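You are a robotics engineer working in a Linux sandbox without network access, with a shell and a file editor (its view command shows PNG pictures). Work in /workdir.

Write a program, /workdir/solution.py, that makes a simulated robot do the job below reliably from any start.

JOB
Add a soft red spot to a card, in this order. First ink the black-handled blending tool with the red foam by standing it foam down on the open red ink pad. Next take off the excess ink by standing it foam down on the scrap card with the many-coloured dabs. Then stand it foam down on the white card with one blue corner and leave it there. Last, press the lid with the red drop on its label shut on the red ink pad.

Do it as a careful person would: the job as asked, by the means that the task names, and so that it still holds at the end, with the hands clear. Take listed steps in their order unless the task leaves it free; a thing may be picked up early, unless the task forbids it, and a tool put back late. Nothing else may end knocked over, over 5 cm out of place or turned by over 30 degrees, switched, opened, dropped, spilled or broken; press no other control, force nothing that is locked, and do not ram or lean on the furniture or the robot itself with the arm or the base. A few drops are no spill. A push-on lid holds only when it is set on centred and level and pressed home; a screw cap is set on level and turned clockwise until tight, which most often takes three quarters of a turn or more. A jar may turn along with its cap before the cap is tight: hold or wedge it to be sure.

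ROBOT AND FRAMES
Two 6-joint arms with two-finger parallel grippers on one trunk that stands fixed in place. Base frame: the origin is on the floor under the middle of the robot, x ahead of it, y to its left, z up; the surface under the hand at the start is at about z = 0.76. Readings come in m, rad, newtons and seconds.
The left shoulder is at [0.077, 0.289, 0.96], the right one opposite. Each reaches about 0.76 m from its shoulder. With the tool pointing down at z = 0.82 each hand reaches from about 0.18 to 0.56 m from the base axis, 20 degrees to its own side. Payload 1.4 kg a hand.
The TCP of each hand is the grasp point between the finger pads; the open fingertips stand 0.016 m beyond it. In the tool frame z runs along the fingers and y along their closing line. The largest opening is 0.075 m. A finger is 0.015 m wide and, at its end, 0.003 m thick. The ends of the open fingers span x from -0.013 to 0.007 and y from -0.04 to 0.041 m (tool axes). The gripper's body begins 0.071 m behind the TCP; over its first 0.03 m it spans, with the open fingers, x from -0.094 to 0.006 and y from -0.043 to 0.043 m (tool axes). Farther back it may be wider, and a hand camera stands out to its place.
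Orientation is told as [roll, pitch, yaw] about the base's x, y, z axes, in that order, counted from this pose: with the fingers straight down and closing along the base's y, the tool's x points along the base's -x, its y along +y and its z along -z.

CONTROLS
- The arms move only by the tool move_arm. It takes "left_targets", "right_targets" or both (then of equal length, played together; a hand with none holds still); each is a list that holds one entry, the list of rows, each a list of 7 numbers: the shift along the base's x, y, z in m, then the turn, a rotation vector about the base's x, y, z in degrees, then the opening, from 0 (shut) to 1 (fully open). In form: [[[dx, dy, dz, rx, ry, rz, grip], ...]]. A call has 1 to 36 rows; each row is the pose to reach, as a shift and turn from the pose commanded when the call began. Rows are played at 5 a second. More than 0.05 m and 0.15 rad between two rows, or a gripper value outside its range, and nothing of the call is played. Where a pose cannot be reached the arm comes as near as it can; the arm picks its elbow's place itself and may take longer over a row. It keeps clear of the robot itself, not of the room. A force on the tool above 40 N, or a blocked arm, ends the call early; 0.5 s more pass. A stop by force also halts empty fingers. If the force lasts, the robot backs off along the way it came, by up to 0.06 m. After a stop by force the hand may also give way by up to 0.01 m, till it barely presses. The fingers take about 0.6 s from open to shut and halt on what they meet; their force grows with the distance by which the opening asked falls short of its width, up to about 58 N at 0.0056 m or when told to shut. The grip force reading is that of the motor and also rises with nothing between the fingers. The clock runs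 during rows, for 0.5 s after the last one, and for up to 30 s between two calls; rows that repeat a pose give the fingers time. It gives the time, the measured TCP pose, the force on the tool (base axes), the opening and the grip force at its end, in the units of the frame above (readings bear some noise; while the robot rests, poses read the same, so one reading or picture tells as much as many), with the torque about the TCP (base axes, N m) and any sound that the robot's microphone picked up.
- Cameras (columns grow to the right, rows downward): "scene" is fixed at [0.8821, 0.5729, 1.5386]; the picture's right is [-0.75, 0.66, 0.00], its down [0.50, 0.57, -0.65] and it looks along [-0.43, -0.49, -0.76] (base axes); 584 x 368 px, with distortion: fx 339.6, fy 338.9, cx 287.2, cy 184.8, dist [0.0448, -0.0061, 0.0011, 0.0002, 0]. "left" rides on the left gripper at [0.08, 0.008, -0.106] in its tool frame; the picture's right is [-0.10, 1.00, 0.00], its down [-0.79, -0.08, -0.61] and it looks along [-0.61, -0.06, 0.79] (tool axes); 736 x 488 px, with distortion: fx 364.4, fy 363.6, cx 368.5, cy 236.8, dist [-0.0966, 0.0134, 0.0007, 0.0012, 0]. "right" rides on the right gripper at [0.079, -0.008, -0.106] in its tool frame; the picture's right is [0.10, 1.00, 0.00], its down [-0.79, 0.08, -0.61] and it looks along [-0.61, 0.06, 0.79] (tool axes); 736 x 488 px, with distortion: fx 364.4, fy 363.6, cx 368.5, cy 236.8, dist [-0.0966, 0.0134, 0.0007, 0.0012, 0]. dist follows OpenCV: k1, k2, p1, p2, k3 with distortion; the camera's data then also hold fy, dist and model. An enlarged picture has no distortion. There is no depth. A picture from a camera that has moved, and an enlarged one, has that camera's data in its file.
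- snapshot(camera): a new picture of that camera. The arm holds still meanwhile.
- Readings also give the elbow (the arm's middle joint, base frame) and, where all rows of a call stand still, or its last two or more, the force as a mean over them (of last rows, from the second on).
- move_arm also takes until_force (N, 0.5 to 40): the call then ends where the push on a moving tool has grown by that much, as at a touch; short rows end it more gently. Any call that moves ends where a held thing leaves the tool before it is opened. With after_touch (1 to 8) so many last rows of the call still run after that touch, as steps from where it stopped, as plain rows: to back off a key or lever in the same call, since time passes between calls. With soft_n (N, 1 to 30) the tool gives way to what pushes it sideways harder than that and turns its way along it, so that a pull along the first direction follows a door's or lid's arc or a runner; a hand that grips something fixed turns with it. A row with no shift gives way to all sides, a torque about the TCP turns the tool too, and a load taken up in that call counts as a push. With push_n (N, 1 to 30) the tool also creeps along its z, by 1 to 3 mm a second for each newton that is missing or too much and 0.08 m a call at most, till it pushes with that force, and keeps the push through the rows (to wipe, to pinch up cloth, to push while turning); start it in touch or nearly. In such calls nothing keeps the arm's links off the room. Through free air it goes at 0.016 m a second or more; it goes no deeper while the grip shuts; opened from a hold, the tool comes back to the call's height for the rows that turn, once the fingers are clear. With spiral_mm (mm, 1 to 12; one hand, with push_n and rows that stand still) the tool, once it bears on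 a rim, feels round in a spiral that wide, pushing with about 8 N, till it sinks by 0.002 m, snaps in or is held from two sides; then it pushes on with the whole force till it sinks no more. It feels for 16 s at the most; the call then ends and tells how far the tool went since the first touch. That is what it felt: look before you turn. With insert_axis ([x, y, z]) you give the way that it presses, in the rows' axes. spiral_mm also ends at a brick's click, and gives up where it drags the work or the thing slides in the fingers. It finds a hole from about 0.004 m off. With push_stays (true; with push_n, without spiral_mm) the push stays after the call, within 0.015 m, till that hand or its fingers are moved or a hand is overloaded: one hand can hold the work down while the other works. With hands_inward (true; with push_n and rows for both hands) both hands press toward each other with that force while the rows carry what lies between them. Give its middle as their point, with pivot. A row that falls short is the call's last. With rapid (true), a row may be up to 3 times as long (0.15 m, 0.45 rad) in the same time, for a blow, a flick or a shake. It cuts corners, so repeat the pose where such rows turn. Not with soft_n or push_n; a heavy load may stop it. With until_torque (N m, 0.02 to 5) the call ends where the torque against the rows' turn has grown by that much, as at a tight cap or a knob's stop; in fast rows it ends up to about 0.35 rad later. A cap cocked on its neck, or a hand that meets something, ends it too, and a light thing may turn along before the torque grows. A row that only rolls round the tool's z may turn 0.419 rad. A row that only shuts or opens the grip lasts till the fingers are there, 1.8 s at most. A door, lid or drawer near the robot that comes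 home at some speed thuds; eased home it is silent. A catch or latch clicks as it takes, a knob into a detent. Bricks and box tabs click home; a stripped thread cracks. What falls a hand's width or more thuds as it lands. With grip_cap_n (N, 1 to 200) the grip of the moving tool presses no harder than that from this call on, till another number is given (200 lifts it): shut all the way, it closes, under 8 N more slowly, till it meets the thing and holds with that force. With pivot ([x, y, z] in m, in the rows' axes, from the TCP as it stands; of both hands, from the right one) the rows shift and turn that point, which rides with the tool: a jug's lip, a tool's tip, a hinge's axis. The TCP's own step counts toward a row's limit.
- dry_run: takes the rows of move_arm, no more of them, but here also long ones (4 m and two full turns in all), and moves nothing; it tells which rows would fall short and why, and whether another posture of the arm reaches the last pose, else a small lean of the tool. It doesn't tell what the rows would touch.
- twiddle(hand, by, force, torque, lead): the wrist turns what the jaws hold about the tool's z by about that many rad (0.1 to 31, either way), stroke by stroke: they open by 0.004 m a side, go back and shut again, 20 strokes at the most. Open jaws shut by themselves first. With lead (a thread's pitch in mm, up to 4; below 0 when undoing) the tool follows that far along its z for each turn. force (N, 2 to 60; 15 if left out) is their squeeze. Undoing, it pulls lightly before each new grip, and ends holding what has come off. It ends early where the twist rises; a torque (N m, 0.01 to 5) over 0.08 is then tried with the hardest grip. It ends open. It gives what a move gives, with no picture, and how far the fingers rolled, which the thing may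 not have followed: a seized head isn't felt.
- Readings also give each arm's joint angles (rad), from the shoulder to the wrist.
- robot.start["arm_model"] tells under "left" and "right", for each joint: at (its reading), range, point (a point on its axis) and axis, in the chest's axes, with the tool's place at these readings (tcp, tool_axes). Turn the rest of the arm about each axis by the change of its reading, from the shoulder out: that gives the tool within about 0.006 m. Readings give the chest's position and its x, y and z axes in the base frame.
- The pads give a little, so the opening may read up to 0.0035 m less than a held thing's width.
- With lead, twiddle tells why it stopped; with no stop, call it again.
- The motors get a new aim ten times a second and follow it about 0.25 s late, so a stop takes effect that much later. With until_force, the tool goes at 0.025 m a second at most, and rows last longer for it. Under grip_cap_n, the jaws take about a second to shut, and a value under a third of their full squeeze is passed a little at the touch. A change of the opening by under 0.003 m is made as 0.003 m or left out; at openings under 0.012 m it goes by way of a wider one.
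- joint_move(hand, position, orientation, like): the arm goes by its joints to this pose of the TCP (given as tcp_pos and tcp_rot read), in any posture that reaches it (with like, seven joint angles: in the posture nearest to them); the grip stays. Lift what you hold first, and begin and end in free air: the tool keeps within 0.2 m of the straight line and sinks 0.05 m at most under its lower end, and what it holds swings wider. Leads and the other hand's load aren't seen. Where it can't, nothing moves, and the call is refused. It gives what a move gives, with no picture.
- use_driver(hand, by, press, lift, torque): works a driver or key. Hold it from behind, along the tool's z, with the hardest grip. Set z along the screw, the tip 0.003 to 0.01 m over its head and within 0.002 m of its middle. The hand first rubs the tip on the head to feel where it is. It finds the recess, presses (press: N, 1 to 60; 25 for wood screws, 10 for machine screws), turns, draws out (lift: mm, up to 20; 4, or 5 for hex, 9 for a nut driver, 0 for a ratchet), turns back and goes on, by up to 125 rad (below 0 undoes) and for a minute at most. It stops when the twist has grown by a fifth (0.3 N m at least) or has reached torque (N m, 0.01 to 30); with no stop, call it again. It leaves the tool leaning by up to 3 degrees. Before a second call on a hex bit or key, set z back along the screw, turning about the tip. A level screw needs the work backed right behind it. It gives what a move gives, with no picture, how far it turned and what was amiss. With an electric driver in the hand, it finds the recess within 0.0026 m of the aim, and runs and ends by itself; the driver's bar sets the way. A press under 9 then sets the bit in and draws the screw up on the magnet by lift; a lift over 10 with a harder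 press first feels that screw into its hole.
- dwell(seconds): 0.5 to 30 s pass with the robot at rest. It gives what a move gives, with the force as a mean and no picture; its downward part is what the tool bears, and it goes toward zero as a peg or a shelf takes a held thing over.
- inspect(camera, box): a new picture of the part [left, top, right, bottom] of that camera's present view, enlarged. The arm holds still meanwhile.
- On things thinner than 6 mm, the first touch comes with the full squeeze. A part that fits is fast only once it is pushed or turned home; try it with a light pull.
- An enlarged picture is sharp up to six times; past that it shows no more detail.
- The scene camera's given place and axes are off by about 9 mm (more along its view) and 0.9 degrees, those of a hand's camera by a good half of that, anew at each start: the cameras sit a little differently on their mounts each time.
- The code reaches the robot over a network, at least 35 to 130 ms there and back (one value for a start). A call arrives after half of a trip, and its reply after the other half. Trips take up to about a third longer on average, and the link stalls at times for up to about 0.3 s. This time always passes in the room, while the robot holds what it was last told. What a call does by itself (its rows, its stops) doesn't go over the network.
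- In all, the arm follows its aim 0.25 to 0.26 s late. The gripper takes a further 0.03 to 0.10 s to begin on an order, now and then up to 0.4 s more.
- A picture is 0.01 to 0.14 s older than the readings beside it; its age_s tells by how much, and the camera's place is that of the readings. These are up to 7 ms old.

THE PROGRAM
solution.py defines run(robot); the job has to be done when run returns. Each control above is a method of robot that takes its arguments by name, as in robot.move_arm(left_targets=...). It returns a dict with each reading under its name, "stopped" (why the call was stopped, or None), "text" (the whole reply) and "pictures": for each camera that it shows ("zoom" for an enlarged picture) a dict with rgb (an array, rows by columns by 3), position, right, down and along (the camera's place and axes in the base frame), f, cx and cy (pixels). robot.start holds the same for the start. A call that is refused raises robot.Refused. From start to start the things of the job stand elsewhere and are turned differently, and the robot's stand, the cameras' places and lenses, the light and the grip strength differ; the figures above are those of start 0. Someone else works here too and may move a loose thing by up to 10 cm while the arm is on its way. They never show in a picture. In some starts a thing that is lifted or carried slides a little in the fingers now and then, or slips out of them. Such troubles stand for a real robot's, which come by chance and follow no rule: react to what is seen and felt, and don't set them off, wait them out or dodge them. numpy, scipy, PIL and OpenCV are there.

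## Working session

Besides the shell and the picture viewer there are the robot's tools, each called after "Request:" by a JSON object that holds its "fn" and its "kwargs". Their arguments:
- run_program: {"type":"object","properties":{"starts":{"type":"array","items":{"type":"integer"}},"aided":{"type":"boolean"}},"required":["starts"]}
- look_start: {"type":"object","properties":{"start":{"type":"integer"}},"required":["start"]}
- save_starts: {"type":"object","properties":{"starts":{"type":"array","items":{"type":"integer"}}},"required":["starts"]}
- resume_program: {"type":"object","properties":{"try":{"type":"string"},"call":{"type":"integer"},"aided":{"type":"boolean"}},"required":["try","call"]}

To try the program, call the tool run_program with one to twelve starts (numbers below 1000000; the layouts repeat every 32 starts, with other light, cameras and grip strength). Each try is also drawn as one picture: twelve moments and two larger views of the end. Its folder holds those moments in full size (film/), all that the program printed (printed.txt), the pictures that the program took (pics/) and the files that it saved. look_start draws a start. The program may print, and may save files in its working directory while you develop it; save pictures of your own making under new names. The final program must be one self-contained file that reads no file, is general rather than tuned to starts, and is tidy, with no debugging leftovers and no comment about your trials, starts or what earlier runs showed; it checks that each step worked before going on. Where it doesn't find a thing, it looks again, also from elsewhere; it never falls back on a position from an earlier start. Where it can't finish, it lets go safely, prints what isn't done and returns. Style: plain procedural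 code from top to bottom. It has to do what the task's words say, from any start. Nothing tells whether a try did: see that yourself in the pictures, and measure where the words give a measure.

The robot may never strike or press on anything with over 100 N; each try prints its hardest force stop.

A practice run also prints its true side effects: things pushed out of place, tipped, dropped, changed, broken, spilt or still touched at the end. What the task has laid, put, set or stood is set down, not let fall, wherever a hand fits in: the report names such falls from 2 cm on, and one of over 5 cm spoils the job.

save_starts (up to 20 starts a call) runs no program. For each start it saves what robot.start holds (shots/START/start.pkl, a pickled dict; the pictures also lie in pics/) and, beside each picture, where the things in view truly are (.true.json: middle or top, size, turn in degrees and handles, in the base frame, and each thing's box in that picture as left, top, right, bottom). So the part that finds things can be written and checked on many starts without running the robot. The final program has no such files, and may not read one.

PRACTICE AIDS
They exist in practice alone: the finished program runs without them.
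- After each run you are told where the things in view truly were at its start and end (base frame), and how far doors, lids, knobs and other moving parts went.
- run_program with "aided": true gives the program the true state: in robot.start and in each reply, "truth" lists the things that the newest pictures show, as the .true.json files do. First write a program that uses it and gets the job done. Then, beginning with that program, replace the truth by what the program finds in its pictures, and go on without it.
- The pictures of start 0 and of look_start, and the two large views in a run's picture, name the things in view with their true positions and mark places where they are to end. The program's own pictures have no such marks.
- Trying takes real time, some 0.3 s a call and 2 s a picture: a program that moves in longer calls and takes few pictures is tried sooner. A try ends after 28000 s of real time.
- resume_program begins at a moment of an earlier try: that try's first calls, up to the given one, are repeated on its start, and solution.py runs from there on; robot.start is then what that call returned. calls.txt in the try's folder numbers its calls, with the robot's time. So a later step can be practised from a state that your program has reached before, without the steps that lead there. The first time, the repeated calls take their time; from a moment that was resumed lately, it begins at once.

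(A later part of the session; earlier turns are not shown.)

View /tmp/m.png

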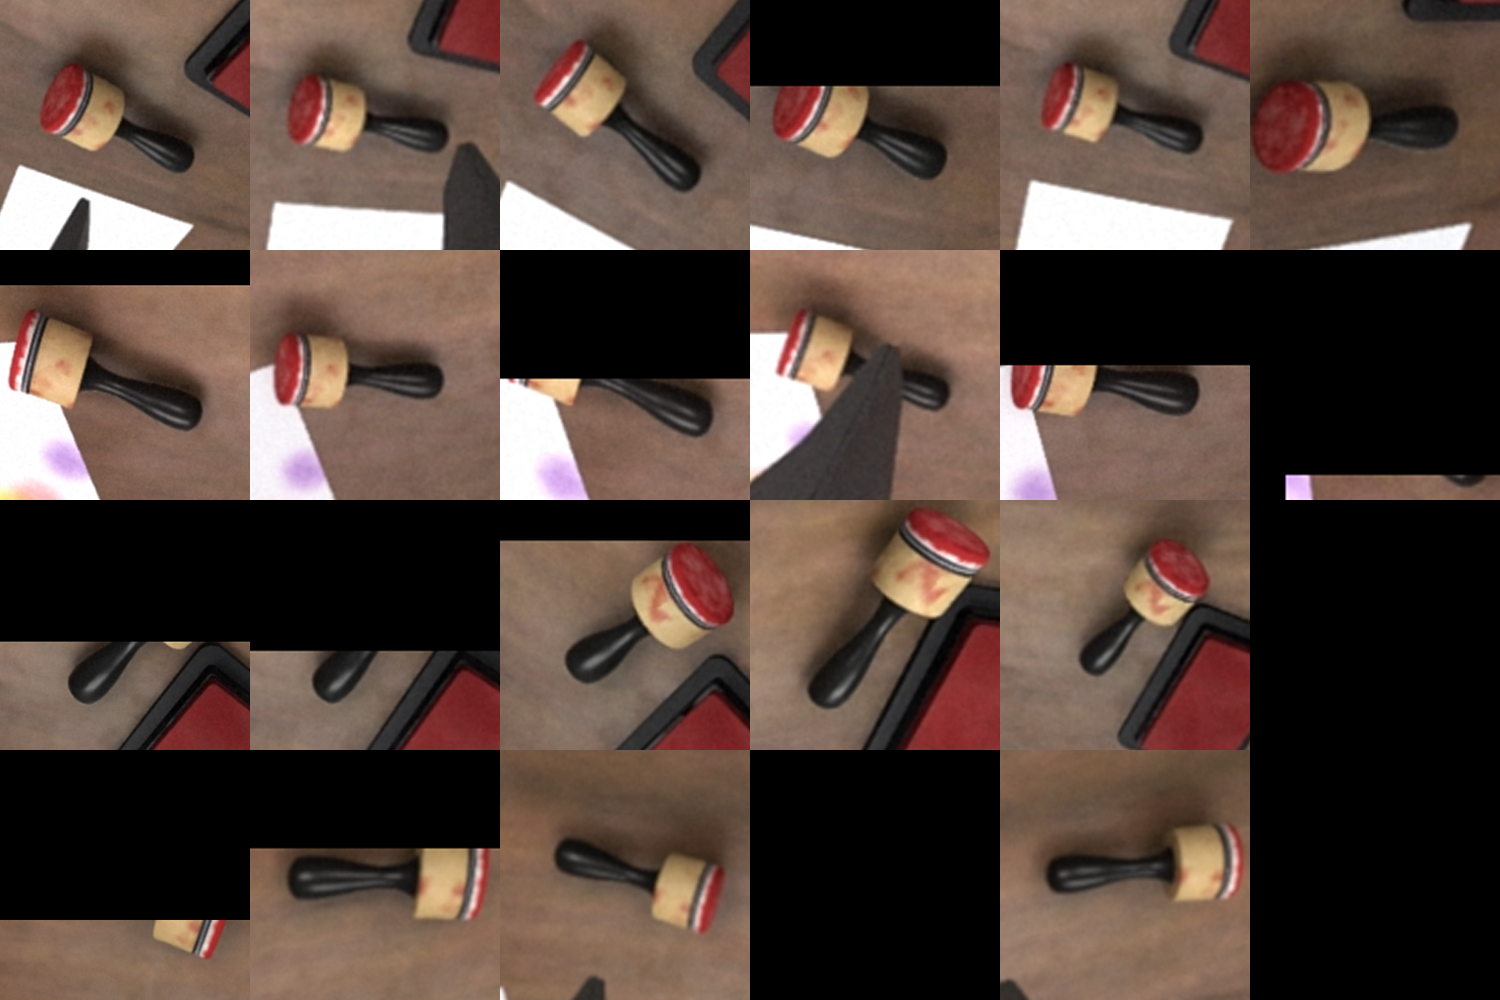

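```bash
cd /workdir && cat dev/main.py
```

```text
"""Ink the red blending tool, blot it, stand it on the white card and shut the red ink pad.

The right arm does the job by its hand camera. Things are found by their colours and then
measured by fitting their outlines. Since they lie level on the table, these measures also
show how far the true hand lies from its readings. Poses are 4 x 4 matrices; lengths are in m.
"""
from contextlib import suppress
from types import SimpleNamespace

import cv2
import numpy as np
from numpy.linalg import inv, norm
from scipy.ndimage import map_coordinates
from scipy.optimize import least_squares
from scipy.spatial.transform import Rotation

TOOL, PAD, LID = "red blending tool", "red ink pad", "red lid"
SCRAP, CARD = "scrap card", "white card"

TABLE_Z = 0.76
FELT_Z = 0.0155                     # the ink felt over the table
SEAT_Z = 0.0047                     # the pad's flange, on which the shut lid sits
TIP_Z = 0.019                       # where the fingertips touch, beyond the TCP
CLEAR_Z = TABLE_Z + 0.135           # the TCP when the empty hand crosses the table
CARRY_Z = TABLE_Z + 0.038           # the underside of a carried thing
FULL_GAP = 0.075
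OPEN_GAP = {TOOL: 0.052, LID: FULL_GAP}
HELD_GAP = {TOOL: (0.026, 0.034), LID: (0.058, 0.071)}
GRIP_HEIGHT = {TOOL: 0.007, LID: 0.0025}                # the fingertips over a thing's underside
LEANS = {TOOL: (20, 25, 15, 10, 5, 30, 0, 35, -5, 40, -10), LID: (0, 10, 20, -10, 30, -20)}
FINGERS_DOWN = np.diag([-1.0, 1.0, -1.0])
LEFT_PARK = np.array([0.28, 0.42, 0.97])
LOOKOUTS = [((0.27, -0.27, 0.99), 0, 0), ((0.33, -0.42, 0.98), -20, 10),     # tip, yaw, lean
            ((0.40, -0.26, 0.98), 5, 20), ((0.33, -0.12, 0.98), 30, 5),
            ((0.42, -0.06, 0.96), 25, 25), ((0.22, -0.20, 0.96), 10, -10),
            ((0.24, -0.48, 0.96), -25, -5), ((0.42, -0.44, 0.96), -15, 25)]


class Mishap(Exception):
    """A step didn't work."""


def check(condition, otherwise):
    if not condition:
        raise Mishap(otherwise)


# ---------------------------------------------------------------- poses and shapes

def frame(place=(0, 0, 0), turn=(0, 0, 0)):
    """The pose with this place and rotation vector."""
    pose = np.eye(4)
    pose[:3, :3] = Rotation.from_rotvec(turn).as_matrix()
    pose[:3, 3] = place
    return pose


def apply(pose, points):
    return np.asarray(points) @ pose[:3, :3].T + pose[:3, 3]


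def turn_of(pose):
    return Rotation.from_matrix(pose[:3, :3]).as_rotvec()


def yaw_of(pose):
    return np.arctan2(pose[1, 0], pose[0, 0])


def tilt_of(pose):
    return np.degrees(np.arccos(np.clip(pose[2, 2], -1, 1)))


def resting(pose, height):
    """The level pose at this height over the same spot."""
    return frame((*pose[:2, 3], height), (0, 0, yaw_of(pose)))


def shifted(pose, by):
    return frame(by) @ pose


def tcp_pose(place, angles):
    """The TCP's pose from a place and [roll, pitch, yaw] as the robot tells them."""
    pose = frame(place)
    pose[:3, :3] = Rotation.from_euler("xyz", angles).as_matrix() @ FINGERS_DOWN
    return pose


def hand_at(tip, yaw, lean):
    """The hand with its fingertips at tip, facing yaw, the fingers leaning forward (degrees)."""
    return tcp_pose(tip, np.radians([0, -lean, yaw])) @ frame((0, 0, -TIP_Z))


def rounded(half_x, half_y, radius, *heights, per_corner=6):
    """Points round a rectangle with rounded corners, at each of the heights."""
    angles = np.linspace(0, np.pi / 2, per_corner) + np.pi / 2 * np.arange(4)[:, None]
    x = np.array([[1], [-1], [-1], [1]]) * (half_x - radius) + radius * np.cos(angles)
    y = np.array([[1], [1], [-1], [-1]]) * (half_y - radius) + radius * np.sin(angles)
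    return np.vstack([np.c_[x.ravel(), y.ravel(), np.full(x.size, z)] for z in heights])


def ring(radius, *heights, count=32):
    angles = np.arange(count) * 2 * np.pi / count
    return np.vstack([np.c_[radius * np.cos(angles), radius * np.sin(angles), np.full(count, z)] for z in heights])


def border(half_x, half_y, z):
    """Twelve points along the sides of a rectangle."""
    marks = [(x, y) for x in (-1, -0.4, 0.4, 1) for y in (-1, -0.4, 0.4, 1) if 1 in (abs(x), abs(y))]
    return np.array([(x * half_x, y * half_y, z) for x, y in marks])


FELT = rounded(0.0375, 0.0244, 0.0015, 0.011, FELT_Z)
PAD_SHELL = np.vstack([rounded(0.048, 0.0345, 0.007, 0, SEAT_Z), FELT])
LABEL = rounded(0.04043, 0.02666, 0.0031, 0.014)
LID_SHELL = np.vstack([rounded(0.048, 0.0345, 0.0067, 0, 0.0041), rounded(0.045, 0.0308, 0.0053, 0.0138)])
SHEET = rounded(0.07, 0.054, 0.0002, 0.0005, per_corner=2)
BULB = np.vstack([ring(r / 1000, z / 1000) for r, z in [
    (5, 46), (6.5, 52), (7.4, 58), (8.3, 63), (8.65, 67), (8.65, 70), (7.9, 73), (6.2, 75.7),
    (3.6, 77.4), (0.5, 78.2)]])
FINGER = np.array([(5, 0, 16), (5, 2.5, 16), (-4, 0, 16), (-62, 0, -30), (-75, 0, -70),
                   (6, 23, -45), (6, 27, -66), (6, 0, -70)]) / 1000
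PALM = np.array([(0.006, y, z) for y in (-0.07, 0.07) for z in (-0.063, -0.1)])
TIP_MARKS = np.array([(0.0048, -0.0388, 0.016), (0.0048, 0.0388, 0.016)])

# The convex parts of each thing: the picture layer that falls off at a part's outline, the
# part's points, and the heights between which that outline is a clear edge.
OUTLINES = {
    TOOL: [("yellowness", ring(0.01525, 0.009, 0.0253), (0, 0.0092)),
           ("shade", ring(0.00845, 0.0253, 0.026), (0, 0.0254)), ("shade", BULB, (0.047, 1))],
    PAD: [("redness", FELT, (FELT_Z - 0.0001, 1)), ("shade", PAD_SHELL, (-1, SEAT_Z + 0.0001))],
    LID: [("light", LABEL, (-1, 1)), ("shade", LID_SHELL, (-1, 1))],
    SCRAP: [("peak", SHEET, (-1, 1))],
    CARD: [("peak", SHEET, (-1, 1))],
}
BODIES = {TOOL: [ring(0.016, 0, 0.0253), np.vstack([BULB, ring(0.005, 0.025)])],
          LID: [LID_SHELL]}

# The colours by which each thing is known, and where they lie on it. The faint ones may be lost
# in glare or shade, so they only decide between things that are otherwise alike.
FAINT = ("near red", "near blue")
TEAL_DAB = ring(0.005, 0, count=4) + (0.05, -0.037, 0)
SHEET_COLOURS = [("paper", np.vstack([[(-0.03, 0, 0)], border(0.05, 0.038, 0), border(0.065, 0.049, 0)])),
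                 ("no paper", np.vstack([border(0.076, 0.06, 0), border(0.088, 0.072, 0)]))]
COLOURS = {
    TOOL: [("dark", np.array([(0, 0, z) for z in (0.064, 0.071, 0.056, 0.048, 0.04, 0.028)])),
           ("wood", ring(0.012, 0.0253, count=12)), ("no dark", ring(0.016, 0.066, count=12)),
           ("near red", ring(0.012, 0.002, count=6))],
    PAD: [("red", np.vstack([[(0.026, 0, FELT_Z)], border(0.034, 0.021, FELT_Z)])),
          ("dark", border(0.043, 0.03, 0.007))],
    LID: [("red", np.vstack([[(0, 0, 0)], ring(0.007, 0, count=6)]) + (0.024, 0, 0.014)),
          ("plain", border(0.036, 0.022, 0.014)), ("no red", border(0.013, 0.014, 0.014) - (0.015, 0, 0)),
          ("dark", border(0.044, 0.03, 0.012))],
    SCRAP: SHEET_COLOURS + [("teal", TEAL_DAB)],
    CARD: SHEET_COLOURS + [("no teal", TEAL_DAB), ("no teal", -TEAL_DAB),
                           ("near blue", np.array([(0.065, -0.049, 0)]))],
}


# ---------------------------------------------------------------- the arm

def joint_effects(s, angles, read):
    """How each error of the arm shifts and turns the hand: joints, arm's foot, camera mount."""
    model, chain, columns = s.arm_model, s.chest, []
    for point, axis, at, angle in zip(model["point"], model["axis"], model["at"], angles):
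        if any(axis):
            direction = chain[:3, :3] @ axis
            columns.append(np.r_[np.cross(direction, read[:3, 3] - apply(chain, point)), direction])
            chain = chain @ frame(point, np.multiply(axis, angle - at)) @ frame(np.negative(point))
    mount = np.vstack([np.zeros((3, 3)), read[:3, :3]])
    return np.hstack([np.transpose(columns), np.eye(6)[:, :3], mount])


def corrected(read, error):
    """A pose shifted by error[:3] and turned on the spot by error[3:]."""
    return frame(read[:3, 3] + error[:3], error[3:]) @ frame(-read[:3, 3]) @ read


def take_readings(s, reply):
    s.reply = reply
    s.read = tcp_pose(reply["right_tcp_pos"], reply["right_tcp_rot"])
    s.effects = joint_effects(s, reply["right_joint angles"], s.read)
    s.gap = reply["right_finger_gap"]
    s.snapped = s.snapped or "snap" in str(reply.get("heard"))


def hand(s):
    """Where the hand truly is, as far as known."""
    return corrected(s.read, s.effects @ s.errors)


def rows_to(s, goals, step, turn_step=0.12):
    """Rows through the true hand poses in goals. The wrist never turns round by the back."""
    def coordinates(pose):
        return np.r_[pose[:3, 3], Rotation.from_matrix(pose[:3, :3] @ FINGERS_DOWN).as_euler("xyz")]

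    rows, begin = [], coordinates(s.read)
    for goal in goals:
        end = coordinates(corrected(goal, -s.effects @ s.errors))
        count = int(min(35, max(norm((end - begin)[:3]) / step, norm((end - begin)[3:]) / turn_step) + 1))
        for k in range(1, count + 1):
            now = begin + (end - begin) * k / count
            turn = turn_of(tcp_pose(now[:3], now[3:]) @ inv(s.read))
            rows.append([*(now[:3] - s.read[:3, 3]).tolist(), *np.degrees(turn).tolist(), s.opening])
        begin = end
    return rows


def play(s, rows, **options):
    """Play rows on the right arm. False if they were stopped; a mishap if the load is lost."""
    take_readings(s, s.robot.move_arm(right_targets=[rows], **options))
    if s.held and (s.gap < HELD_GAP[s.held][0] or "left the tool" in str(s.reply["stopped"])):
        lost, s.held = s.held, None
        s.seen[lost] = SimpleNamespace(shot=SimpleNamespace(read=s.read, effects=s.effects),
                                       pose=inv(s.mount) @ s.grasp)
        raise Mishap(f"the {lost} slipped out of the fingers")
    return not s.reply["stopped"]


def move(s, goal, step=0.03):
    rows = rows_to(s, [goal], step)
    return play(s, rows + rows[-1:])


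def miss(pose, goal):
    """The distance and the angle (degrees) between two poses."""
    return norm(pose[:3, 3] - goal[:3, 3]), np.degrees(norm(turn_of(inv(pose) @ goal)))


def settle(s, goal, step=0.018):
    """Move to goal, and once or twice more for what the soft joints fall short by."""
    for _ in range(3):
        distance, angle = miss(hand(s), goal)
        if (distance > 0.008 or angle > 3) and not move(s, goal, step):
            return False
    return True


def lower(s, goal, stride, line=(0, 0, 1)):
    """Go down a line to goal, in strides that each make up for the error sideways. False if blocked."""
    for _ in range(20):
        above = hand(s)[2, 3] - goal[2, 3]
        if above < 0.001 + stride / 10:
            return True
        on_line = shifted(goal, np.multiply(line, max(0, above - stride)))
        if not move(s, on_line, 0.01) or s.reply["right_ft_force"][2] > 10:
            break
    return False


def push(s, force):
    """Creep straight down, or back up, until the hand pushes with this force."""
    return play(s, [[0, 0, 0, 0, 0, 0, s.opening]] * 15, push_n=force, insert_axis=[0, 0, -1])


def rise(s):
    """Lift the empty hand clear of all that stands on the table."""
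    for _ in range(3):
        if hand(s)[2, 3] < CLEAR_Z - 0.012:
            move(s, shifted(hand(s), (0, 0, CLEAR_Z - hand(s)[2, 3])), 0.02)


def travel(s, goal):
    """Take the empty hand to goal, or over it, above all that stands on the table."""
    rise(s)
    return move(s, shifted(goal, (0, 0, max(0, CLEAR_Z - goal[2, 3]))), 0.035)


def set_grip(s, gap, **options):
    s.opening = gap / FULL_GAP
    return play(s, [[0, 0, 0, 0, 0, 0, s.opening]] * 3, **options)


def reachable(s, goals):
    rows = rows_to(s, goals, 1.0, 1.2)
    return "would fall short" not in s.robot.dry_run(right_targets=[rows])["text"]


def bearing(s, place):
    """The direction of a place from the right shoulder, in degrees."""
    x, y = (np.asarray(place) - apply(s.chest, s.arm_model["point"][0]))[:2]
    return np.degrees(np.arctan2(y, x))


# ---------------------------------------------------------------- seeing

def lens_pose(picture):
    axes = np.transpose([picture["right"], picture["down"], picture["along"]])
    return frame(picture["position"], Rotation.from_matrix(axes).as_rotvec())


def project(picture, points):
    """The pixels of points that are given in the camera's frame."""
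    depth = np.maximum(points[..., 2], 0.005)
    x, y = points[..., 0] / depth, points[..., 1] / depth
    k1, k2, p1, p2, k3 = picture["dist"]
    r2 = x * x + y * y
    scale = 1 + r2 * (k1 + r2 * (k2 + r2 * k3))
    return np.stack([picture["cx"] + picture["f"] * (x * scale + 2 * p1 * x * y + p2 * (r2 + 2 * x * x)),
                     picture["cy"] + picture["fy"] * (y * scale + 2 * p2 * x * y + p1 * (r2 + 2 * y * y))], -1)


def pixel_values(layer, pixels):
    """A yes-or-no layer at these pixels; no outside of the picture."""
    size = np.array(layer.shape[::-1])
    at = np.rint(np.clip(pixels, -1, size)).astype(int) + 1
    return np.pad(layer, 1)[at[..., 1], at[..., 0]]


def sample(layer, pixels):
    return map_coordinates(layer, [pixels[..., 1], pixels[..., 0]], order=1, mode="nearest")


def grown(layer, pixels):
    disc = cv2.getStructuringElement(cv2.MORPH_ELLIPSE, (2 * pixels + 1, 2 * pixels + 1))
    return cv2.dilate(layer.astype(np.uint8), disc) > 0


def covered(picture, solids):
    """The pixels that these convex solids (in the camera's frame) cover, with a margin."""
    layer = np.zeros(picture["rgb"].shape[:2], np.uint8)
    for solid in solids:
        pixels = np.clip(project(picture, solid), -2000, 2000).astype(np.int32)
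        cv2.fillConvexPoly(layer, cv2.convexHull(pixels), 1)
    return grown(layer, 4)


def make_view(s, shot):
    """Add to a shot the part that the hand leaves free, and layers of brightness and colour."""
    fingers = [(FINGER + (0, shot.gap / 2, 0)) * (1, side, 1) for side in (-1, 1)]
    free = ~covered(shot.picture, [apply(inv(s.mount), solid) for solid in fingers + [PALM]])
    rgb = cv2.GaussianBlur(shot.picture["rgb"].astype(np.float32), (0, 0), 0.8)
    r, g, b = rgb[..., 0], rgb[..., 1], rgb[..., 2]
    top = rgb.max(2)
    table_r, table_g, _ = np.median(rgb[free & (r > 1.08 * g) & (r < 1.7 * g) & (g > b)], axis=0)
    red, dark = (r > 1.8 * g) & (r > 0.6 * table_r), top < 0.6 * table_r
    paper, teal = top > min(1.6 * table_r, 225), (r < 0.75 * g) & (g > table_r) & (b < 1.25 * g)
    layers = {"light": r, "shade": -r, "redness": r - g, "yellowness": r + g - 2 * b, "peak": top,
              "red": red, "no red": ~red, "dark": dark, "no dark": ~dark, "plain": ~dark & ~red,
              "paper": paper, "no paper": ~paper, "teal": teal, "no teal": ~teal,
              "wood": (g > 1.15 * table_g) & (b < 0.86 * g), "near red": grown((r > 1.6 * g) & ~dark, 8),
              "near blue": grown(paper & (b > 1.06 * r), 8)}
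    return SimpleNamespace(shot=shot, picture=shot.picture, free=free, layers=layers)


def take_shot(s):
< truncated lines 349-476 >
    stiffness = np.diag(1 / np.square([0.02, 0.02, 0.003 * doubt, 0.017 * doubt, 0.017 * doubt, 0.2]))
    change = np.zeros(6)

    def posed(by):
        return first @ frame(by[:3], by[3:])

    for reach in (0.004, 0.003, 0.003, 0.002, 0.001, 0.0005):
        reach = max(2, reach * picture["f"] / norm(first[:3, 3]))
        parts, whole = [], 0
        for layer, points, heights in OUTLINES[name]:
            points, pixels, normals = outline(picture, posed(change), points, heights)
            shown = pixel_values(free, pixels)
            whole += len(shown)
            edges, steepness = find_edges(view.layers[layer], pixels[shown], normals[shown], reach)
            parts.append((points[shown], normals[shown], edges, steepness > 2.5))
        points, normals, edges, sharp = map(np.concatenate, zip(*parts))
        if sharp.sum() < 20:
            return None

        def offsets(by):
            return ((project(picture, apply(posed(by), points)) - edges) * normals).sum(1)

        for _ in range(3):
            off = offsets(change)
            slopes = np.array([offsets(change + d) - off for d in 1e-6 * np.eye(6)]) / 1e-6
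            weighted = slopes * sharp / (1 + (4 * off / reach) ** 2) * 400 / reach / len(off)
            change -= np.linalg.solve(weighted @ slopes.T + stiffness, weighted @ off + stiffness @ change)
    match = np.mean(sharp & (np.abs(offsets(change)) < 1))
    if match < 0.75 or len(points) < 0.3 * whole:
        return None
    return SimpleNamespace(name=name, shot=view.shot, pose=posed(change), shown=len(points) / whole, match=match)


def has_colours(view, sight, free):
    """Whether a sighted thing has its colours, as far as they show."""
    for colour, points in COLOURS[sight.name]:
        pixels = project(view.picture, apply(sight.pose, points))
        shown = pixel_values(view.layers[colour], pixels)[pixel_values(free, pixels)]
        if colour not in FAINT and len(shown) > 3 and shown.mean() < 0.25:
            return False
    return True


def where(s, name):
    """A thing's pose in the base frame when it was last seen."""
    return camera(s, s.seen[name].shot) @ s.seen[name].pose


def free_of(s, view, names):
    """The part of a view that neither the hand nor these things cover."""
    to_camera = inv(camera(s, view.shot))
    poses = {name: inv(s.mount) @ s.grasp if name == s.held else to_camera @ where(s, name) for name in names}
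    return view.free & ~covered(view.picture, [apply(poses[name], solid) for name in names for solid in BODIES[name]])


def guesses(s, view, name, reach):
    """Poses at which to expect a thing: where it was last seen, then where its colours show."""
    around = None
    if name in s.seen:
        last = where(s, name) if name in s.handled else resting(where(s, name), TABLE_Z)
        around = last[:3, 3]
        yield last, False
    for height in (0, FELT_Z) if name in s.handled else (0,):
        for guess in search(s, view, name, frame((0, 0, TABLE_Z + height)), around, reach):
            yield guess, name in s.handled


def see(s, view, name, doubt=1, reach=0.16):
    """Look for a thing in a view, within reach of where it was last seen. True if it shows."""
    free = free_of(s, view, [other for other in BODIES if other != name and other in s.seen])
    for guess, strayed in guesses(s, view, name, reach):
        sight = fit_outline(s, view, name, guess, free, 4 if strayed else doubt)
        if sight and (name == TOOL or has_colours(view, sight, free)):
            s.seen[name] = sight
            if name != TOOL and name not in s.handled and sight.shown > 0.75:
                s.sights.append(sight)
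                calibrate_arm(s)
            return True
    return False


def see_held(s, view):
    """Measure how the held thing sits in the hand."""
    sight = fit_outline(s, view, s.held, camera(s, view.shot) @ inv(s.mount) @ s.grasp, view.free, 2)
    if sight is not None:
        s.seen[s.held], s.grasp = sight, s.mount @ sight.pose
    return sight is not None


def survey(s):
    """Look over the table from above, calibrate the camera and the arm, and find all five things."""
    shots, mounted = [], False
    for tip, yaw, lean in LOOKOUTS:
        move(s, hand_at(tip, yaw, lean), 0.04)
        shots.append(take_shot(s))
        if len(shots) < 4:
            continue
        fresh = shots[-1:] if mounted else shots
        mounted = mounted or calibrate_mount(s, shots)
        for shot in fresh if mounted else []:
            view = make_view(s, shot)
            for name in (SCRAP, CARD, PAD, LID, TOOL):
                see(s, view, name, doubt=4)
        if len(s.seen) == len(OUTLINES):
            return
    raise Mishap("not found: " + ", ".join(name for name in OUTLINES if name not in s.seen))


def start_state(robot):
    start = robot.start
    s = SimpleNamespace(robot=robot, arm_model=start["arm_model"]["right"], chest=frame(start["chest position"]),
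                        errors=np.zeros(12), opening=1.0, seen={}, sights=[], held=None, grasp=None,
                        origin=None, handled=set(), snapped=False)
    s.chest[:3, :3] = np.transpose(start["chest axes"])
    take_readings(s, start)
    s.mount = s.told_mount = inv(s.read) @ lens_pose(start["pictures"]["right"])
    return s


def park_left(robot):
    way = LEFT_PARK - robot.start["left_tcp_pos"]
    count = int(norm(way) / 0.04) + 1
    robot.move_arm(left_targets=[[[*(way * k / count).tolist(), 0, 0, 0, 1] for k in range(1, count + 1)]])


# ---------------------------------------------------------------- handling

def place_of(s, name):
    return where(s, name)[:3, 3]


def find(s, name):
    """Look for a thing from the lookouts: first near its last place, then anywhere."""
    def off_centre(lookout):
        x, y, z = apply(inv(lookout @ s.mount), place_of(s, name))
        return np.hypot(x / 2, y + 0.3 * z)

    rise(s)
    set_grip(s, FULL_GAP)
    for count, lookout in enumerate(sorted((hand_at(*lookout) for lookout in LOOKOUTS), key=off_centre)):
        travel(s, lookout)
        if see(s, take_view(s), name, reach=0.16 if count < 2 else 1):
            return
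    raise Mishap("not found: " + name)


def locate(s, *names):
    """Find things anew: from where the hand is, or else from the lookouts."""
    view = take_view(s)
    for name in [name for name in names if not see(s, view, name)]:
        find(s, name)


def seat_on(s, name, target):
    """The pose in which the tool or the lid rests on the target."""
    height = 0.0005 if target != PAD else FELT_Z if name == TOOL else SEAT_Z
    return resting(where(s, target), place_of(s, target)[2] + height)


def heading(s, name, pose):
    """The yaw of a hand on this thing: away from the shoulder, but along the lid's long side."""
    ahead = bearing(s, pose[:3, 3])
    return ahead if name == TOOL else ahead + (np.degrees(yaw_of(pose)) - ahead + 90) % 180 - 90


def grip_on(s, name, pose, lean):
    """The hand that grips the tool by its wooden disc, or the lid across its rim."""
    level_grip = hand_at(pose[:3, 3] + (0, 0, GRIP_HEIGHT[name]), heading(s, name, pose), lean)
    return pose @ inv(resting(pose, pose[2, 3])) @ level_grip


def holding_at(s, pose, height):
    """The hand that holds its load level at this height over pose."""
    grip = inv(s.grasp)
    yaw = np.radians(heading(s, s.held, pose)) - np.arctan2(-grip[0, 1], grip[1, 1])
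    if s.held == LID:
        yaw = yaw_of(pose) + np.pi * np.round((yaw - yaw_of(pose)) / np.pi)
    return frame((*pose[:2, 3], height), (0, 0, yaw)) @ grip


def choose_lean(s, name, target):
    """A lean of the hand with which the arm reaches both the thing and its seat, with room to spare."""
    poses = (where(s, name), seat_on(s, name, target))
    for spare in (0.025, 0.012, 0.004):
        margins = [(spare / 2, 0, 0.04), (spare / 2, 0, 0), (-spare, 0, -spare / 2), (-spare, 0, 0.04)]
        for lean in LEANS[name]:
            if reachable(s, [shifted(grip_on(s, name, pose, lean), by) for pose in poses for by in margins]):
                return lean
    raise Mishap(f"the arm can't take the {name} to the {target}")


def look_at_load(s):
    """Take a view, and make sure that it shows the load in the hand."""
    view = take_view(s)
    check(see_held(s, view), f"the {s.held} isn't held properly")
    return view


def hover(s, name, goal_for):
    """Go to goal_for(the thing's pose) and look, until the thing is seen where it was expected."""
    for _ in range(3):
        before = where(s, name)
        check(travel(s, goal_for(before)) and settle(s, goal_for(before)), "the hand is blocked")
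        check(see(s, take_view(s), name), f"the {name} is gone")
        if miss(where(s, name), before)[0] < 0.015:
            return
    raise Mishap(f"the {name} doesn't stay in place")


def pick(s, name, lean):
    """Go down to a thing, looking again on the way, and grip it."""
    set_grip(s, OPEN_GAP[name])
    hover(s, name, lambda pose: shifted(grip_on(s, name, pose, lean), (0, 0, 0.1)))
    for up, stride in ((0.03, 0.025), (0, 0.008)):
        before = where(s, name)
        check(lower(s, shifted(grip_on(s, name, before, lean), (0, 0, up)), stride), "the hand is blocked")
        check(see(s, take_view(s), name) and miss(where(s, name), before)[0] < 0.008, f"the {name} has moved")
    s.handled.add(name)
    set_grip(s, 0, grip_cap_n=22)
    check(HELD_GAP[name][0] < s.gap < HELD_GAP[name][1], f"the fingers missed the {name}")
    s.held, s.origin, s.grasp = name, where(s, name), inv(hand(s)) @ where(s, name)
    look_at_load(s)


def carry_to(s, goal):
    check(settle(s, goal), "the load is blocked")
    check(miss(hand(s), goal)[0] < 0.02, "the arm doesn't reach")


def carry_over(s, pose):
    carry_to(s, holding_at(s, pose, CARRY_Z))


def glance_at(s, target):
    """Carry the load to spots by the target until the target shows."""
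    spots = [(0, 0), (0.08, 0)] if s.held == TOOL else []
    spots += [(0, 0.085), (0, -0.085), (0.09, 0.085), (0.09, -0.085), (-0.08, 0.085), (-0.08, -0.085)]
    over = holding_at(s, seat_on(s, s.held, target), CARRY_Z)
    sideways = over[:3, 1] * (1, 1, 0)
    goals = [shifted(over, back * np.cross(sideways, (0, 0, -1)) + side * sideways) for back, side in spots]
    if s.held == LID:
        goals[:2] = sorted(goals[:2], key=lambda goal: miss(goal, hand(s))[0])
        goals = [goal for goal in goals if norm((goal[:3, 3] - place_of(s, TOOL))[:2]) > 0.11]
    for goal in goals:
        check(move(s, goal, 0.018), "the load is blocked")
        if see(s, look_at_load(s), target):
            return
    raise Mishap(f"the {target} is gone")


def set_down(s, seat):
    """Lower the load straight onto a seat, until it bears on it lightly."""
    lower(s, holding_at(s, seat, seat[2, 3] + 0.004), 0.01)
    push(s, 2)


def hook_lid(s, seat):
    """Bring the lid in aslant, one corner first: that corner catches the pad's and lines the two up."""
    level = holding_at(s, seat, seat[2, 3]) @ s.grasp
    x, y = -np.sign(apply(inv(level), place_of(s, TOOL))[:2])
    outward = level[:3, :3] @ (x, y, 0)
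    tilted = level @ frame(turn=(-0.13 * y, 0.095 * x, 0))
    hooked, line = shifted(tilted, (0, 0, 0.006) - 0.003 * outward) @ inv(s.grasp), outward + (0, 0, 1)
    carry_to(s, shifted(hooked, 0.03 * line))
    lower(s, hooked, 0.005, line)
    move(s, shifted(level, (0, 0, -0.003) - 0.005 * outward) @ inv(s.grasp), 0.003)
    push(s, 2)


def let_go(s):
    """Open the fingers, if they are shut on something, and lift the hand clear."""
    s.held = None
    if s.opening == 0:
        set_grip(s, FULL_GAP if s.gap > HELD_GAP[TOOL][1] else OPEN_GAP[TOOL])
    rise(s)


def put_back(s):
    """Set the load, if there is one, down where it was taken from, and let go."""
    with suppress(Mishap):
        if s.held:
            carry_over(s, where(s, s.held))
            carry_over(s, s.origin)
            set_down(s, s.origin)
            look_at_load(s)
    let_go(s)


def transfer(s, name, target):
    """Take the tool or the lid to the target, set it on and let go. False if that went amiss."""
    try:
        pick(s, name, choose_lean(s, name, target))
        carry_over(s, s.origin)
        glance_at(s, target)
        seat = seat_on(s, name, target)
        if name == LID:
            hook_lid(s, seat)
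        else:
            carry_over(s, seat)
            look_at_load(s)
            set_down(s, seat)
        see_held(s, take_view(s))
        check(miss(hand(s) @ s.grasp, seat)[0] < 0.02, f"the {name} doesn't get down onto the {target}")
    except Mishap as mishap:
        print(f"Trying again: {mishap}.")
        put_back(s)
        return False
    let_go(s)
    return True


def press_lid(s):
    """Press the middle of the lid with the fingertips, harder and harder until it snaps."""
    lid = where(s, LID)
    touch = hand_at(lid[:3, 3] + (0, 0, 0.014), heading(s, LID, lid), choose_lean(s, LID, PAD))
    set_grip(s, 0.02)
    if lower(s, shifted(touch, (0, 0, 0.03)), 0.03) and lower(s, shifted(touch, (0, 0, 0.004)), 0.01):
        for force in (15, 24, 32):
            if not push(s, force) or s.snapped:
                break
    push(s, 1)
    rise(s)
    set_grip(s, FULL_GAP)


# ---------------------------------------------------------------- the job

def tool_stands_on(s, target):
    foot = inv(seat_on(s, TOOL, target)) @ where(s, TOOL)
    room = (0.018, 0.008, 0.01) if target == PAD else (0.025, 0.025, 0.012)
    return tilt_of(foot) < 8 and all(np.abs(foot[:3, 3]) < room)


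def lid_is_seated(s):
    lid = inv(seat_on(s, LID, PAD)) @ where(s, LID)
    return tilt_of(lid) < 2.4 and all(np.abs(lid[:3, 3]) < (0.03, 0.03, 0.004))


def stand_tool_on(s, target):
    for _ in range(6):
        placed = transfer(s, TOOL, target)
        locate(s, TOOL, target)
        if placed and tool_stands_on(s, target):
            return
    raise Mishap("the tool doesn't stand on the " + target)


def shut_pad(s):
    find(s, PAD)
    for _ in range(6):
        transfer(s, LID, PAD)
        locate(s, LID)
        if lid_is_seated(s):
            press_lid(s)
            locate(s, LID)
        if s.snapped:
            return
    raise Mishap("the lid doesn't snap shut")


def run(robot):
    s = start_state(robot)
    to_do = ["ink the tool", "blot it on the scrap card", "stand it on the white card", "shut the ink pad"]
    try:
        park_left(robot)
        survey(s)
        for target in (PAD, SCRAP, CARD):
            stand_tool_on(s, target)
            to_do.pop(0)
        shut_pad(s)
        to_do = ["leave the tool standing on the white card"]
        find(s, TOOL)
        locate(s, CARD)
        if not tool_stands_on(s, CARD):
            stand_tool_on(s, CARD)
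        print("Done: the tool is inked and blotted and stands on the white card; the pad is shut.")
    except (Mishap, robot.Refused) as why:
        put_back(s)
        print(f"Not done: {'; '.join(to_do)} ({why}).")
```

```bash
cd /workdir && cat dev/inject.py && cat dev/mki.sh && ls dev runs | head -150
```

```text
# ================================================================ development: made-up mishaps
_RNG, _PLAN, _CARRY = [None], {}, [None, 0]
_transfer0, _play0 = transfer, play
def transfer(s, name, target):
    if _RNG[0] is None:
        _RNG[0] = np.random.default_rng(int(abs(s.robot.start['right_tcp_pos'][0]) * 1e6) + _SEED)
    rng, key = _RNG[0], (name, target)
    _PLAN[key] = _PLAN.get(key, 0) + 1
    _CARRY[:] = [None, 0]
    if _PLAN[key] <= _DROPS.get(name, 0):
        _CARRY[:] = [rng.uniform(0.02, 0.2 if target != PAD or name == LID else 0.14), 0]
    if _PLAN[key] == 1 and _MOVES:
        for who in (name, target):
            if rng.random() < _MOVES:
                a = rng.uniform(0, 7); by = rng.uniform(0.05, 0.1) * np.array([np.cos(a), np.sin(a), 0])
                for sight in {id(x): x for x in [s.seen[who]] + [x for x in s.sights if x.name == who]}.values():
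                    cam = camera(s, sight.shot); sight.pose = inv(cam) @ shifted(cam @ sight.pose, by)
                _say('>> INJECT move', who, by * 1000)
    return _transfer0(s, name, target)


def play(s, rows, **options):
    if s.held and _CARRY[0] is not None and not options:
        way = np.cumsum(norm(np.diff(np.vstack([[0, 0, 0], np.array(rows)[:, :3]]), axis=0), axis=1)) + _CARRY[1]
        _CARRY[1] = way[-1]
        if way[-1] > _CARRY[0]:
            k = int(np.argmax(way > _CARRY[0])); _CARRY[0] = None
            rows = [list(r) for r in (rows + rows[-1:] * 3)[:k + 3]]
            rows[k][6] = rows[k + 1][6] = min(1, (s.gap + 0.008) / FULL_GAP)
            rows = rows + [rows[-1]] * 6
            _say('>> INJECT drop', s.held)
    return _play0(s, rows, **options)
#!/bin/sh
# dev/mki.sh SEED TOOLDROPS LIDDROPS MOVES
cd /workdir; (cat dev/main.py dev/inject.py; echo "_SEED, _DROPS, _MOVES = $1, {TOOL: $2, LID: $3}, $4"; cat dev/debug.py) > solution.py; python3 -c "import solution"
dev:
camtrue.py
cols.py
crops.py
debug.py
dims.py
ed.py
errmodel.py
exp.py
fingshape.py
fit0.py
fp.py
hc.py
inject.py
lg.sh
lib0.py
liddim.py
main.py
main_v1.py
main_v2.py
mk.sh
mki.sh
mkx.sh
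mont.py
offl.py
ovl.py
refit.py
rl.py
show.py
sum.sh
tips.py
tl.py
tooldim.py
tooldim2.py
tr.py
why.py

runs:
003_start0
004_start0
005_start1
005_start13
005_start2
005_start24
005_start29
005_start8
006_start0
007_start1
007_start2
008_start0
008_start3
009_start1
009_start2
009_start3
010_start1
010_start2
010_start3
010_start4
011_start1
011_start2
011_start4
012_start2
012_start4
012_start5
012_start6
013_start10
013_start11
013_start12
013_start6
013_start7
013_start9
014_start12
015_start12
015_start15
015_start16
015_start25
016_start12
016_start15
016_start25
017_start14
017_start17
017_start18
017_start19
017_start20
017_start21
017_start22
017_start23
018_start0
018_start33
018_start35
018_start40
018_start45
018_start56
018_start58
018_start59
018_start60
018_start61
018_start62
018_start63
019_start1
019_start2
019_start3
019_start4
```

```bash
cd /workdir && sed -n 345,480p dev/main.py
```

```text
def take_shot(s):
    picture = s.robot.snapshot(camera="right")["pictures"]["right"]
    s.read = lens_pose(picture) @ inv(s.told_mount)
    return SimpleNamespace(picture=picture, read=s.read, effects=s.effects, gap=s.gap)


def take_view(s):
    return make_view(s, take_shot(s))


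def camera(s, shot):
    return corrected(shot.read, shot.effects @ s.errors) @ s.mount


def calibrate_mount(s, shots):
    """Find where the camera sits on the hand from the two open fingertips in its pictures."""
    picture = shots[0].picture
    reds = np.array([shot.picture["rgb"][..., 0] for shot in shots], np.float32)
    table = np.median(reds[:, :picture["rgb"].shape[0] // 2])
    still = cv2.GaussianBlur(np.minimum(reds.max(0), table), (0, 0), 0.7)      # dark only on the hand
    tips = []
    for column, row in project(picture, apply(inv(s.told_mount), TIP_MARKS)).astype(int):
        window = still[row - 60:row + 90, column - 70:column + 70]
        threshold = 0.4 * np.percentile(window[-30:], 20) + 0.6 * table
        _, labels = cv2.connectedComponents((window < threshold).astype(np.uint8))
        rows, columns = np.nonzero(labels == np.bincount(labels[-1])[1:].argmax() + 1)
        tips.append((column - 70 + columns[rows <= rows.min() + 2].mean(), row - 60.5 + rows.min()))
    fit = least_squares(lambda by: (project(picture, apply(inv(shifted(s.told_mount, by)), TIP_MARKS))
                                    - tips).ravel(), np.zeros(3), x_scale=0.001)
    if np.abs(fit.fun).max() > 5 or norm(fit.x) > 0.03:
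        return False
    s.mount = shifted(s.told_mount, fit.x)
    return True


def calibrate_arm(s):
    """Fit the arm's errors so that flat things lie level on the table and stay where they are."""
    reads = np.array([sight.shot.read for sight in s.sights])
    effects = np.array([sight.shot.effects for sight in s.sights])
    in_hand = np.array([s.mount @ sight.pose for sight in s.sights])
    unturned = reads[:, :3, :3] @ in_hand[:, :3]
    ranges = np.array([[norm(sight.pose[:3, 3])] for sight in s.sights])
    names = [sight.name for sight in s.sights]
    earlier = [max((j for j in range(i) if names[j] == name), default=i) for i, name in enumerate(names)]
    usual = np.r_[np.full(6, 0.05), np.full(3, 0.02), np.full(3, 0.01)]

    def residuals(errors):
        error = effects @ errors
        turned = Rotation.from_rotvec(error[:, 3:]).as_matrix() @ unturned
        places = turned[:, :, 3] + reads[:, :3, 3] + error[:, :3]
        misfit = np.hstack([turned[:, :2, 2] / (0.005 + 0.1 * ranges ** 2),
                            (places[:, 2:] - TABLE_Z) / (0.01 * ranges),
                            (places - places[earlier])[:, :2] / (0.01 * (ranges + ranges[earlier]))])
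        return np.r_[np.arcsinh(misfit).ravel(), errors / usual, error[:, :3].mean(0) / 0.008]

    s.errors = least_squares(residuals, s.errors, x_scale=usual).x


def search(s, view, name, rest, around, reach):
    """The few poses, shifts and yaws of rest, at which the thing's colours match best near a place."""
    to_camera = inv(camera(s, view.shot))
    groups = [(view.layers[colour] & view.free, apply(rest, points), 0 if colour in FAINT else 0.5)
              for colour, points in COLOURS[name]]
    anchor = groups[0][1][0] * (1, 1, 0)
    grid = np.mgrid[0.1:0.8:0.0035, -0.8:0.16:0.0035, 0:1].reshape(3, -1).T
    if around is not None:
        grid = grid[norm((grid - around)[:, :2], axis=1) < reach]
    spots = apply(to_camera, grid + groups[0][1][0] - anchor)
    grid = grid[pixel_values(groups[0][0], project(view.picture, spots)) & (norm(spots, axis=1) < 0.55)]
    found = []
    for yaw in np.radians(np.arange(0, 1 if name == TOOL and tilt_of(rest) < 45 else 360, 10)):
        turn = frame(turn=(0, 0, yaw)) @ frame(-anchor)
        places, scores = grid, np.zeros(len(grid))
        for layer, points, least in groups:
            pixels = project(view.picture, apply(to_camera, places[:, None] + apply(turn, points)))
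            share = pixel_values(layer, pixels).mean(1)
            places, scores = places[share >= least], (scores + (share if least else share / 4))[share >= least]
        found += [(score, place, turn) for score, place in zip(scores, places)]
    poses = []
    for _, place, turn in sorted(found, key=lambda entry: -entry[0]):
        pose = frame(place) @ turn @ rest
        if len(poses) < 3 and all(norm(pose[:3, 3] - better[:3, 3]) > 0.03 for better in poses):
            poses.append(pose)
    return poses


def outline(picture, pose, points, heights):
    """Points along a convex part's outline, with their pixels and outward normals."""
    pixels = project(picture, apply(pose, points))
    flat = apply(pose, points)
    hull = cv2.convexHull((flat[:, :2] / np.maximum(flat[:, 2:], 0.005)).astype(np.float32), returnPoints=False)[:, 0]
    hull = np.r_[hull, hull[0]]
    lengths = np.r_[0, np.cumsum(np.minimum(norm(np.diff(pixels[hull], axis=0), axis=1), 2000))]
    along = np.arange(0, lengths[-1] - 0.2, 3.0)
    here, ahead = [np.transpose([np.interp(along + d, lengths, c) for c in points[hull].T]) for d in (0, 0.2)]
    pixels = project(picture, apply(pose, here))
    normals = (project(picture, apply(pose, ahead)) - pixels)[:, ::-1] * (1, -1)
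    keep = (heights[0] < here[:, 2]) & (here[:, 2] < heights[1])
    return here[keep], pixels[keep], (normals / (norm(normals, axis=1)[:, None] + 1e-9))[keep]


def find_edges(layer, pixels, normals, reach):
    """Where along each normal, within reach pixels, the layer falls most steeply, and by how much."""
    steps = np.arange(-np.ceil(reach) - 1, np.ceil(reach) + 1.1, 0.5)
    values = sample(layer, pixels[:, None] + normals[:, None] * steps[:, None])
    fall = values[:, :-2] - values[:, 2:]
    k = fall[:, 1:-1].argmax(1) + 1
    before, peak, after = (fall[np.arange(len(k)), k + d] for d in (-1, 0, 1))
    between = np.clip(0.5 * (before - after) / np.minimum(before - 2 * peak + after, -1e-6), -1, 1)
    return pixels + normals * (steps[k + 1] + 0.5 * between)[:, None], peak


def best_shift(view, name, pose, free):
    """The small level shift of a thing that puts most of its outline on edges."""
    shifts = np.mgrid[-0.008:0.0081:0.001, -0.008:0.0081:0.001, 0:1].reshape(3, -1).T
    scores = -norm(shifts, axis=1)
    for layer, points, heights in OUTLINES[name]:
        points, pixels, normals = outline(view.picture, pose, points, heights)
        shown = pixel_values(free, pixels)
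        pixels = project(view.picture, apply(pose, points[shown] + shifts[:, None]))
        inside, outside = (sample(view.layers[layer], pixels + side * normals[shown]) for side in (-1.5, 1.5))
        scores = scores + np.clip(inside - outside, -10, 25).sum(1)
    return shifts[scores.argmax()]


def fit_outline(s, view, name, guess, free, doubt):
    """Refine a thing's guessed pose by its edges. Gives a sight, or None if they don't bear it out."""
    picture, first = view.picture, inv(camera(s, view.shot)) @ guess
    first = first @ frame(best_shift(view, name, first, free))
    stiffness = np.diag(1 / np.square([0.02, 0.02, 0.003 * doubt, 0.017 * doubt, 0.017 * doubt, 0.2]))
    change = np.zeros(6)

    def posed(by):
        return first @ frame(by[:3], by[3:])
```

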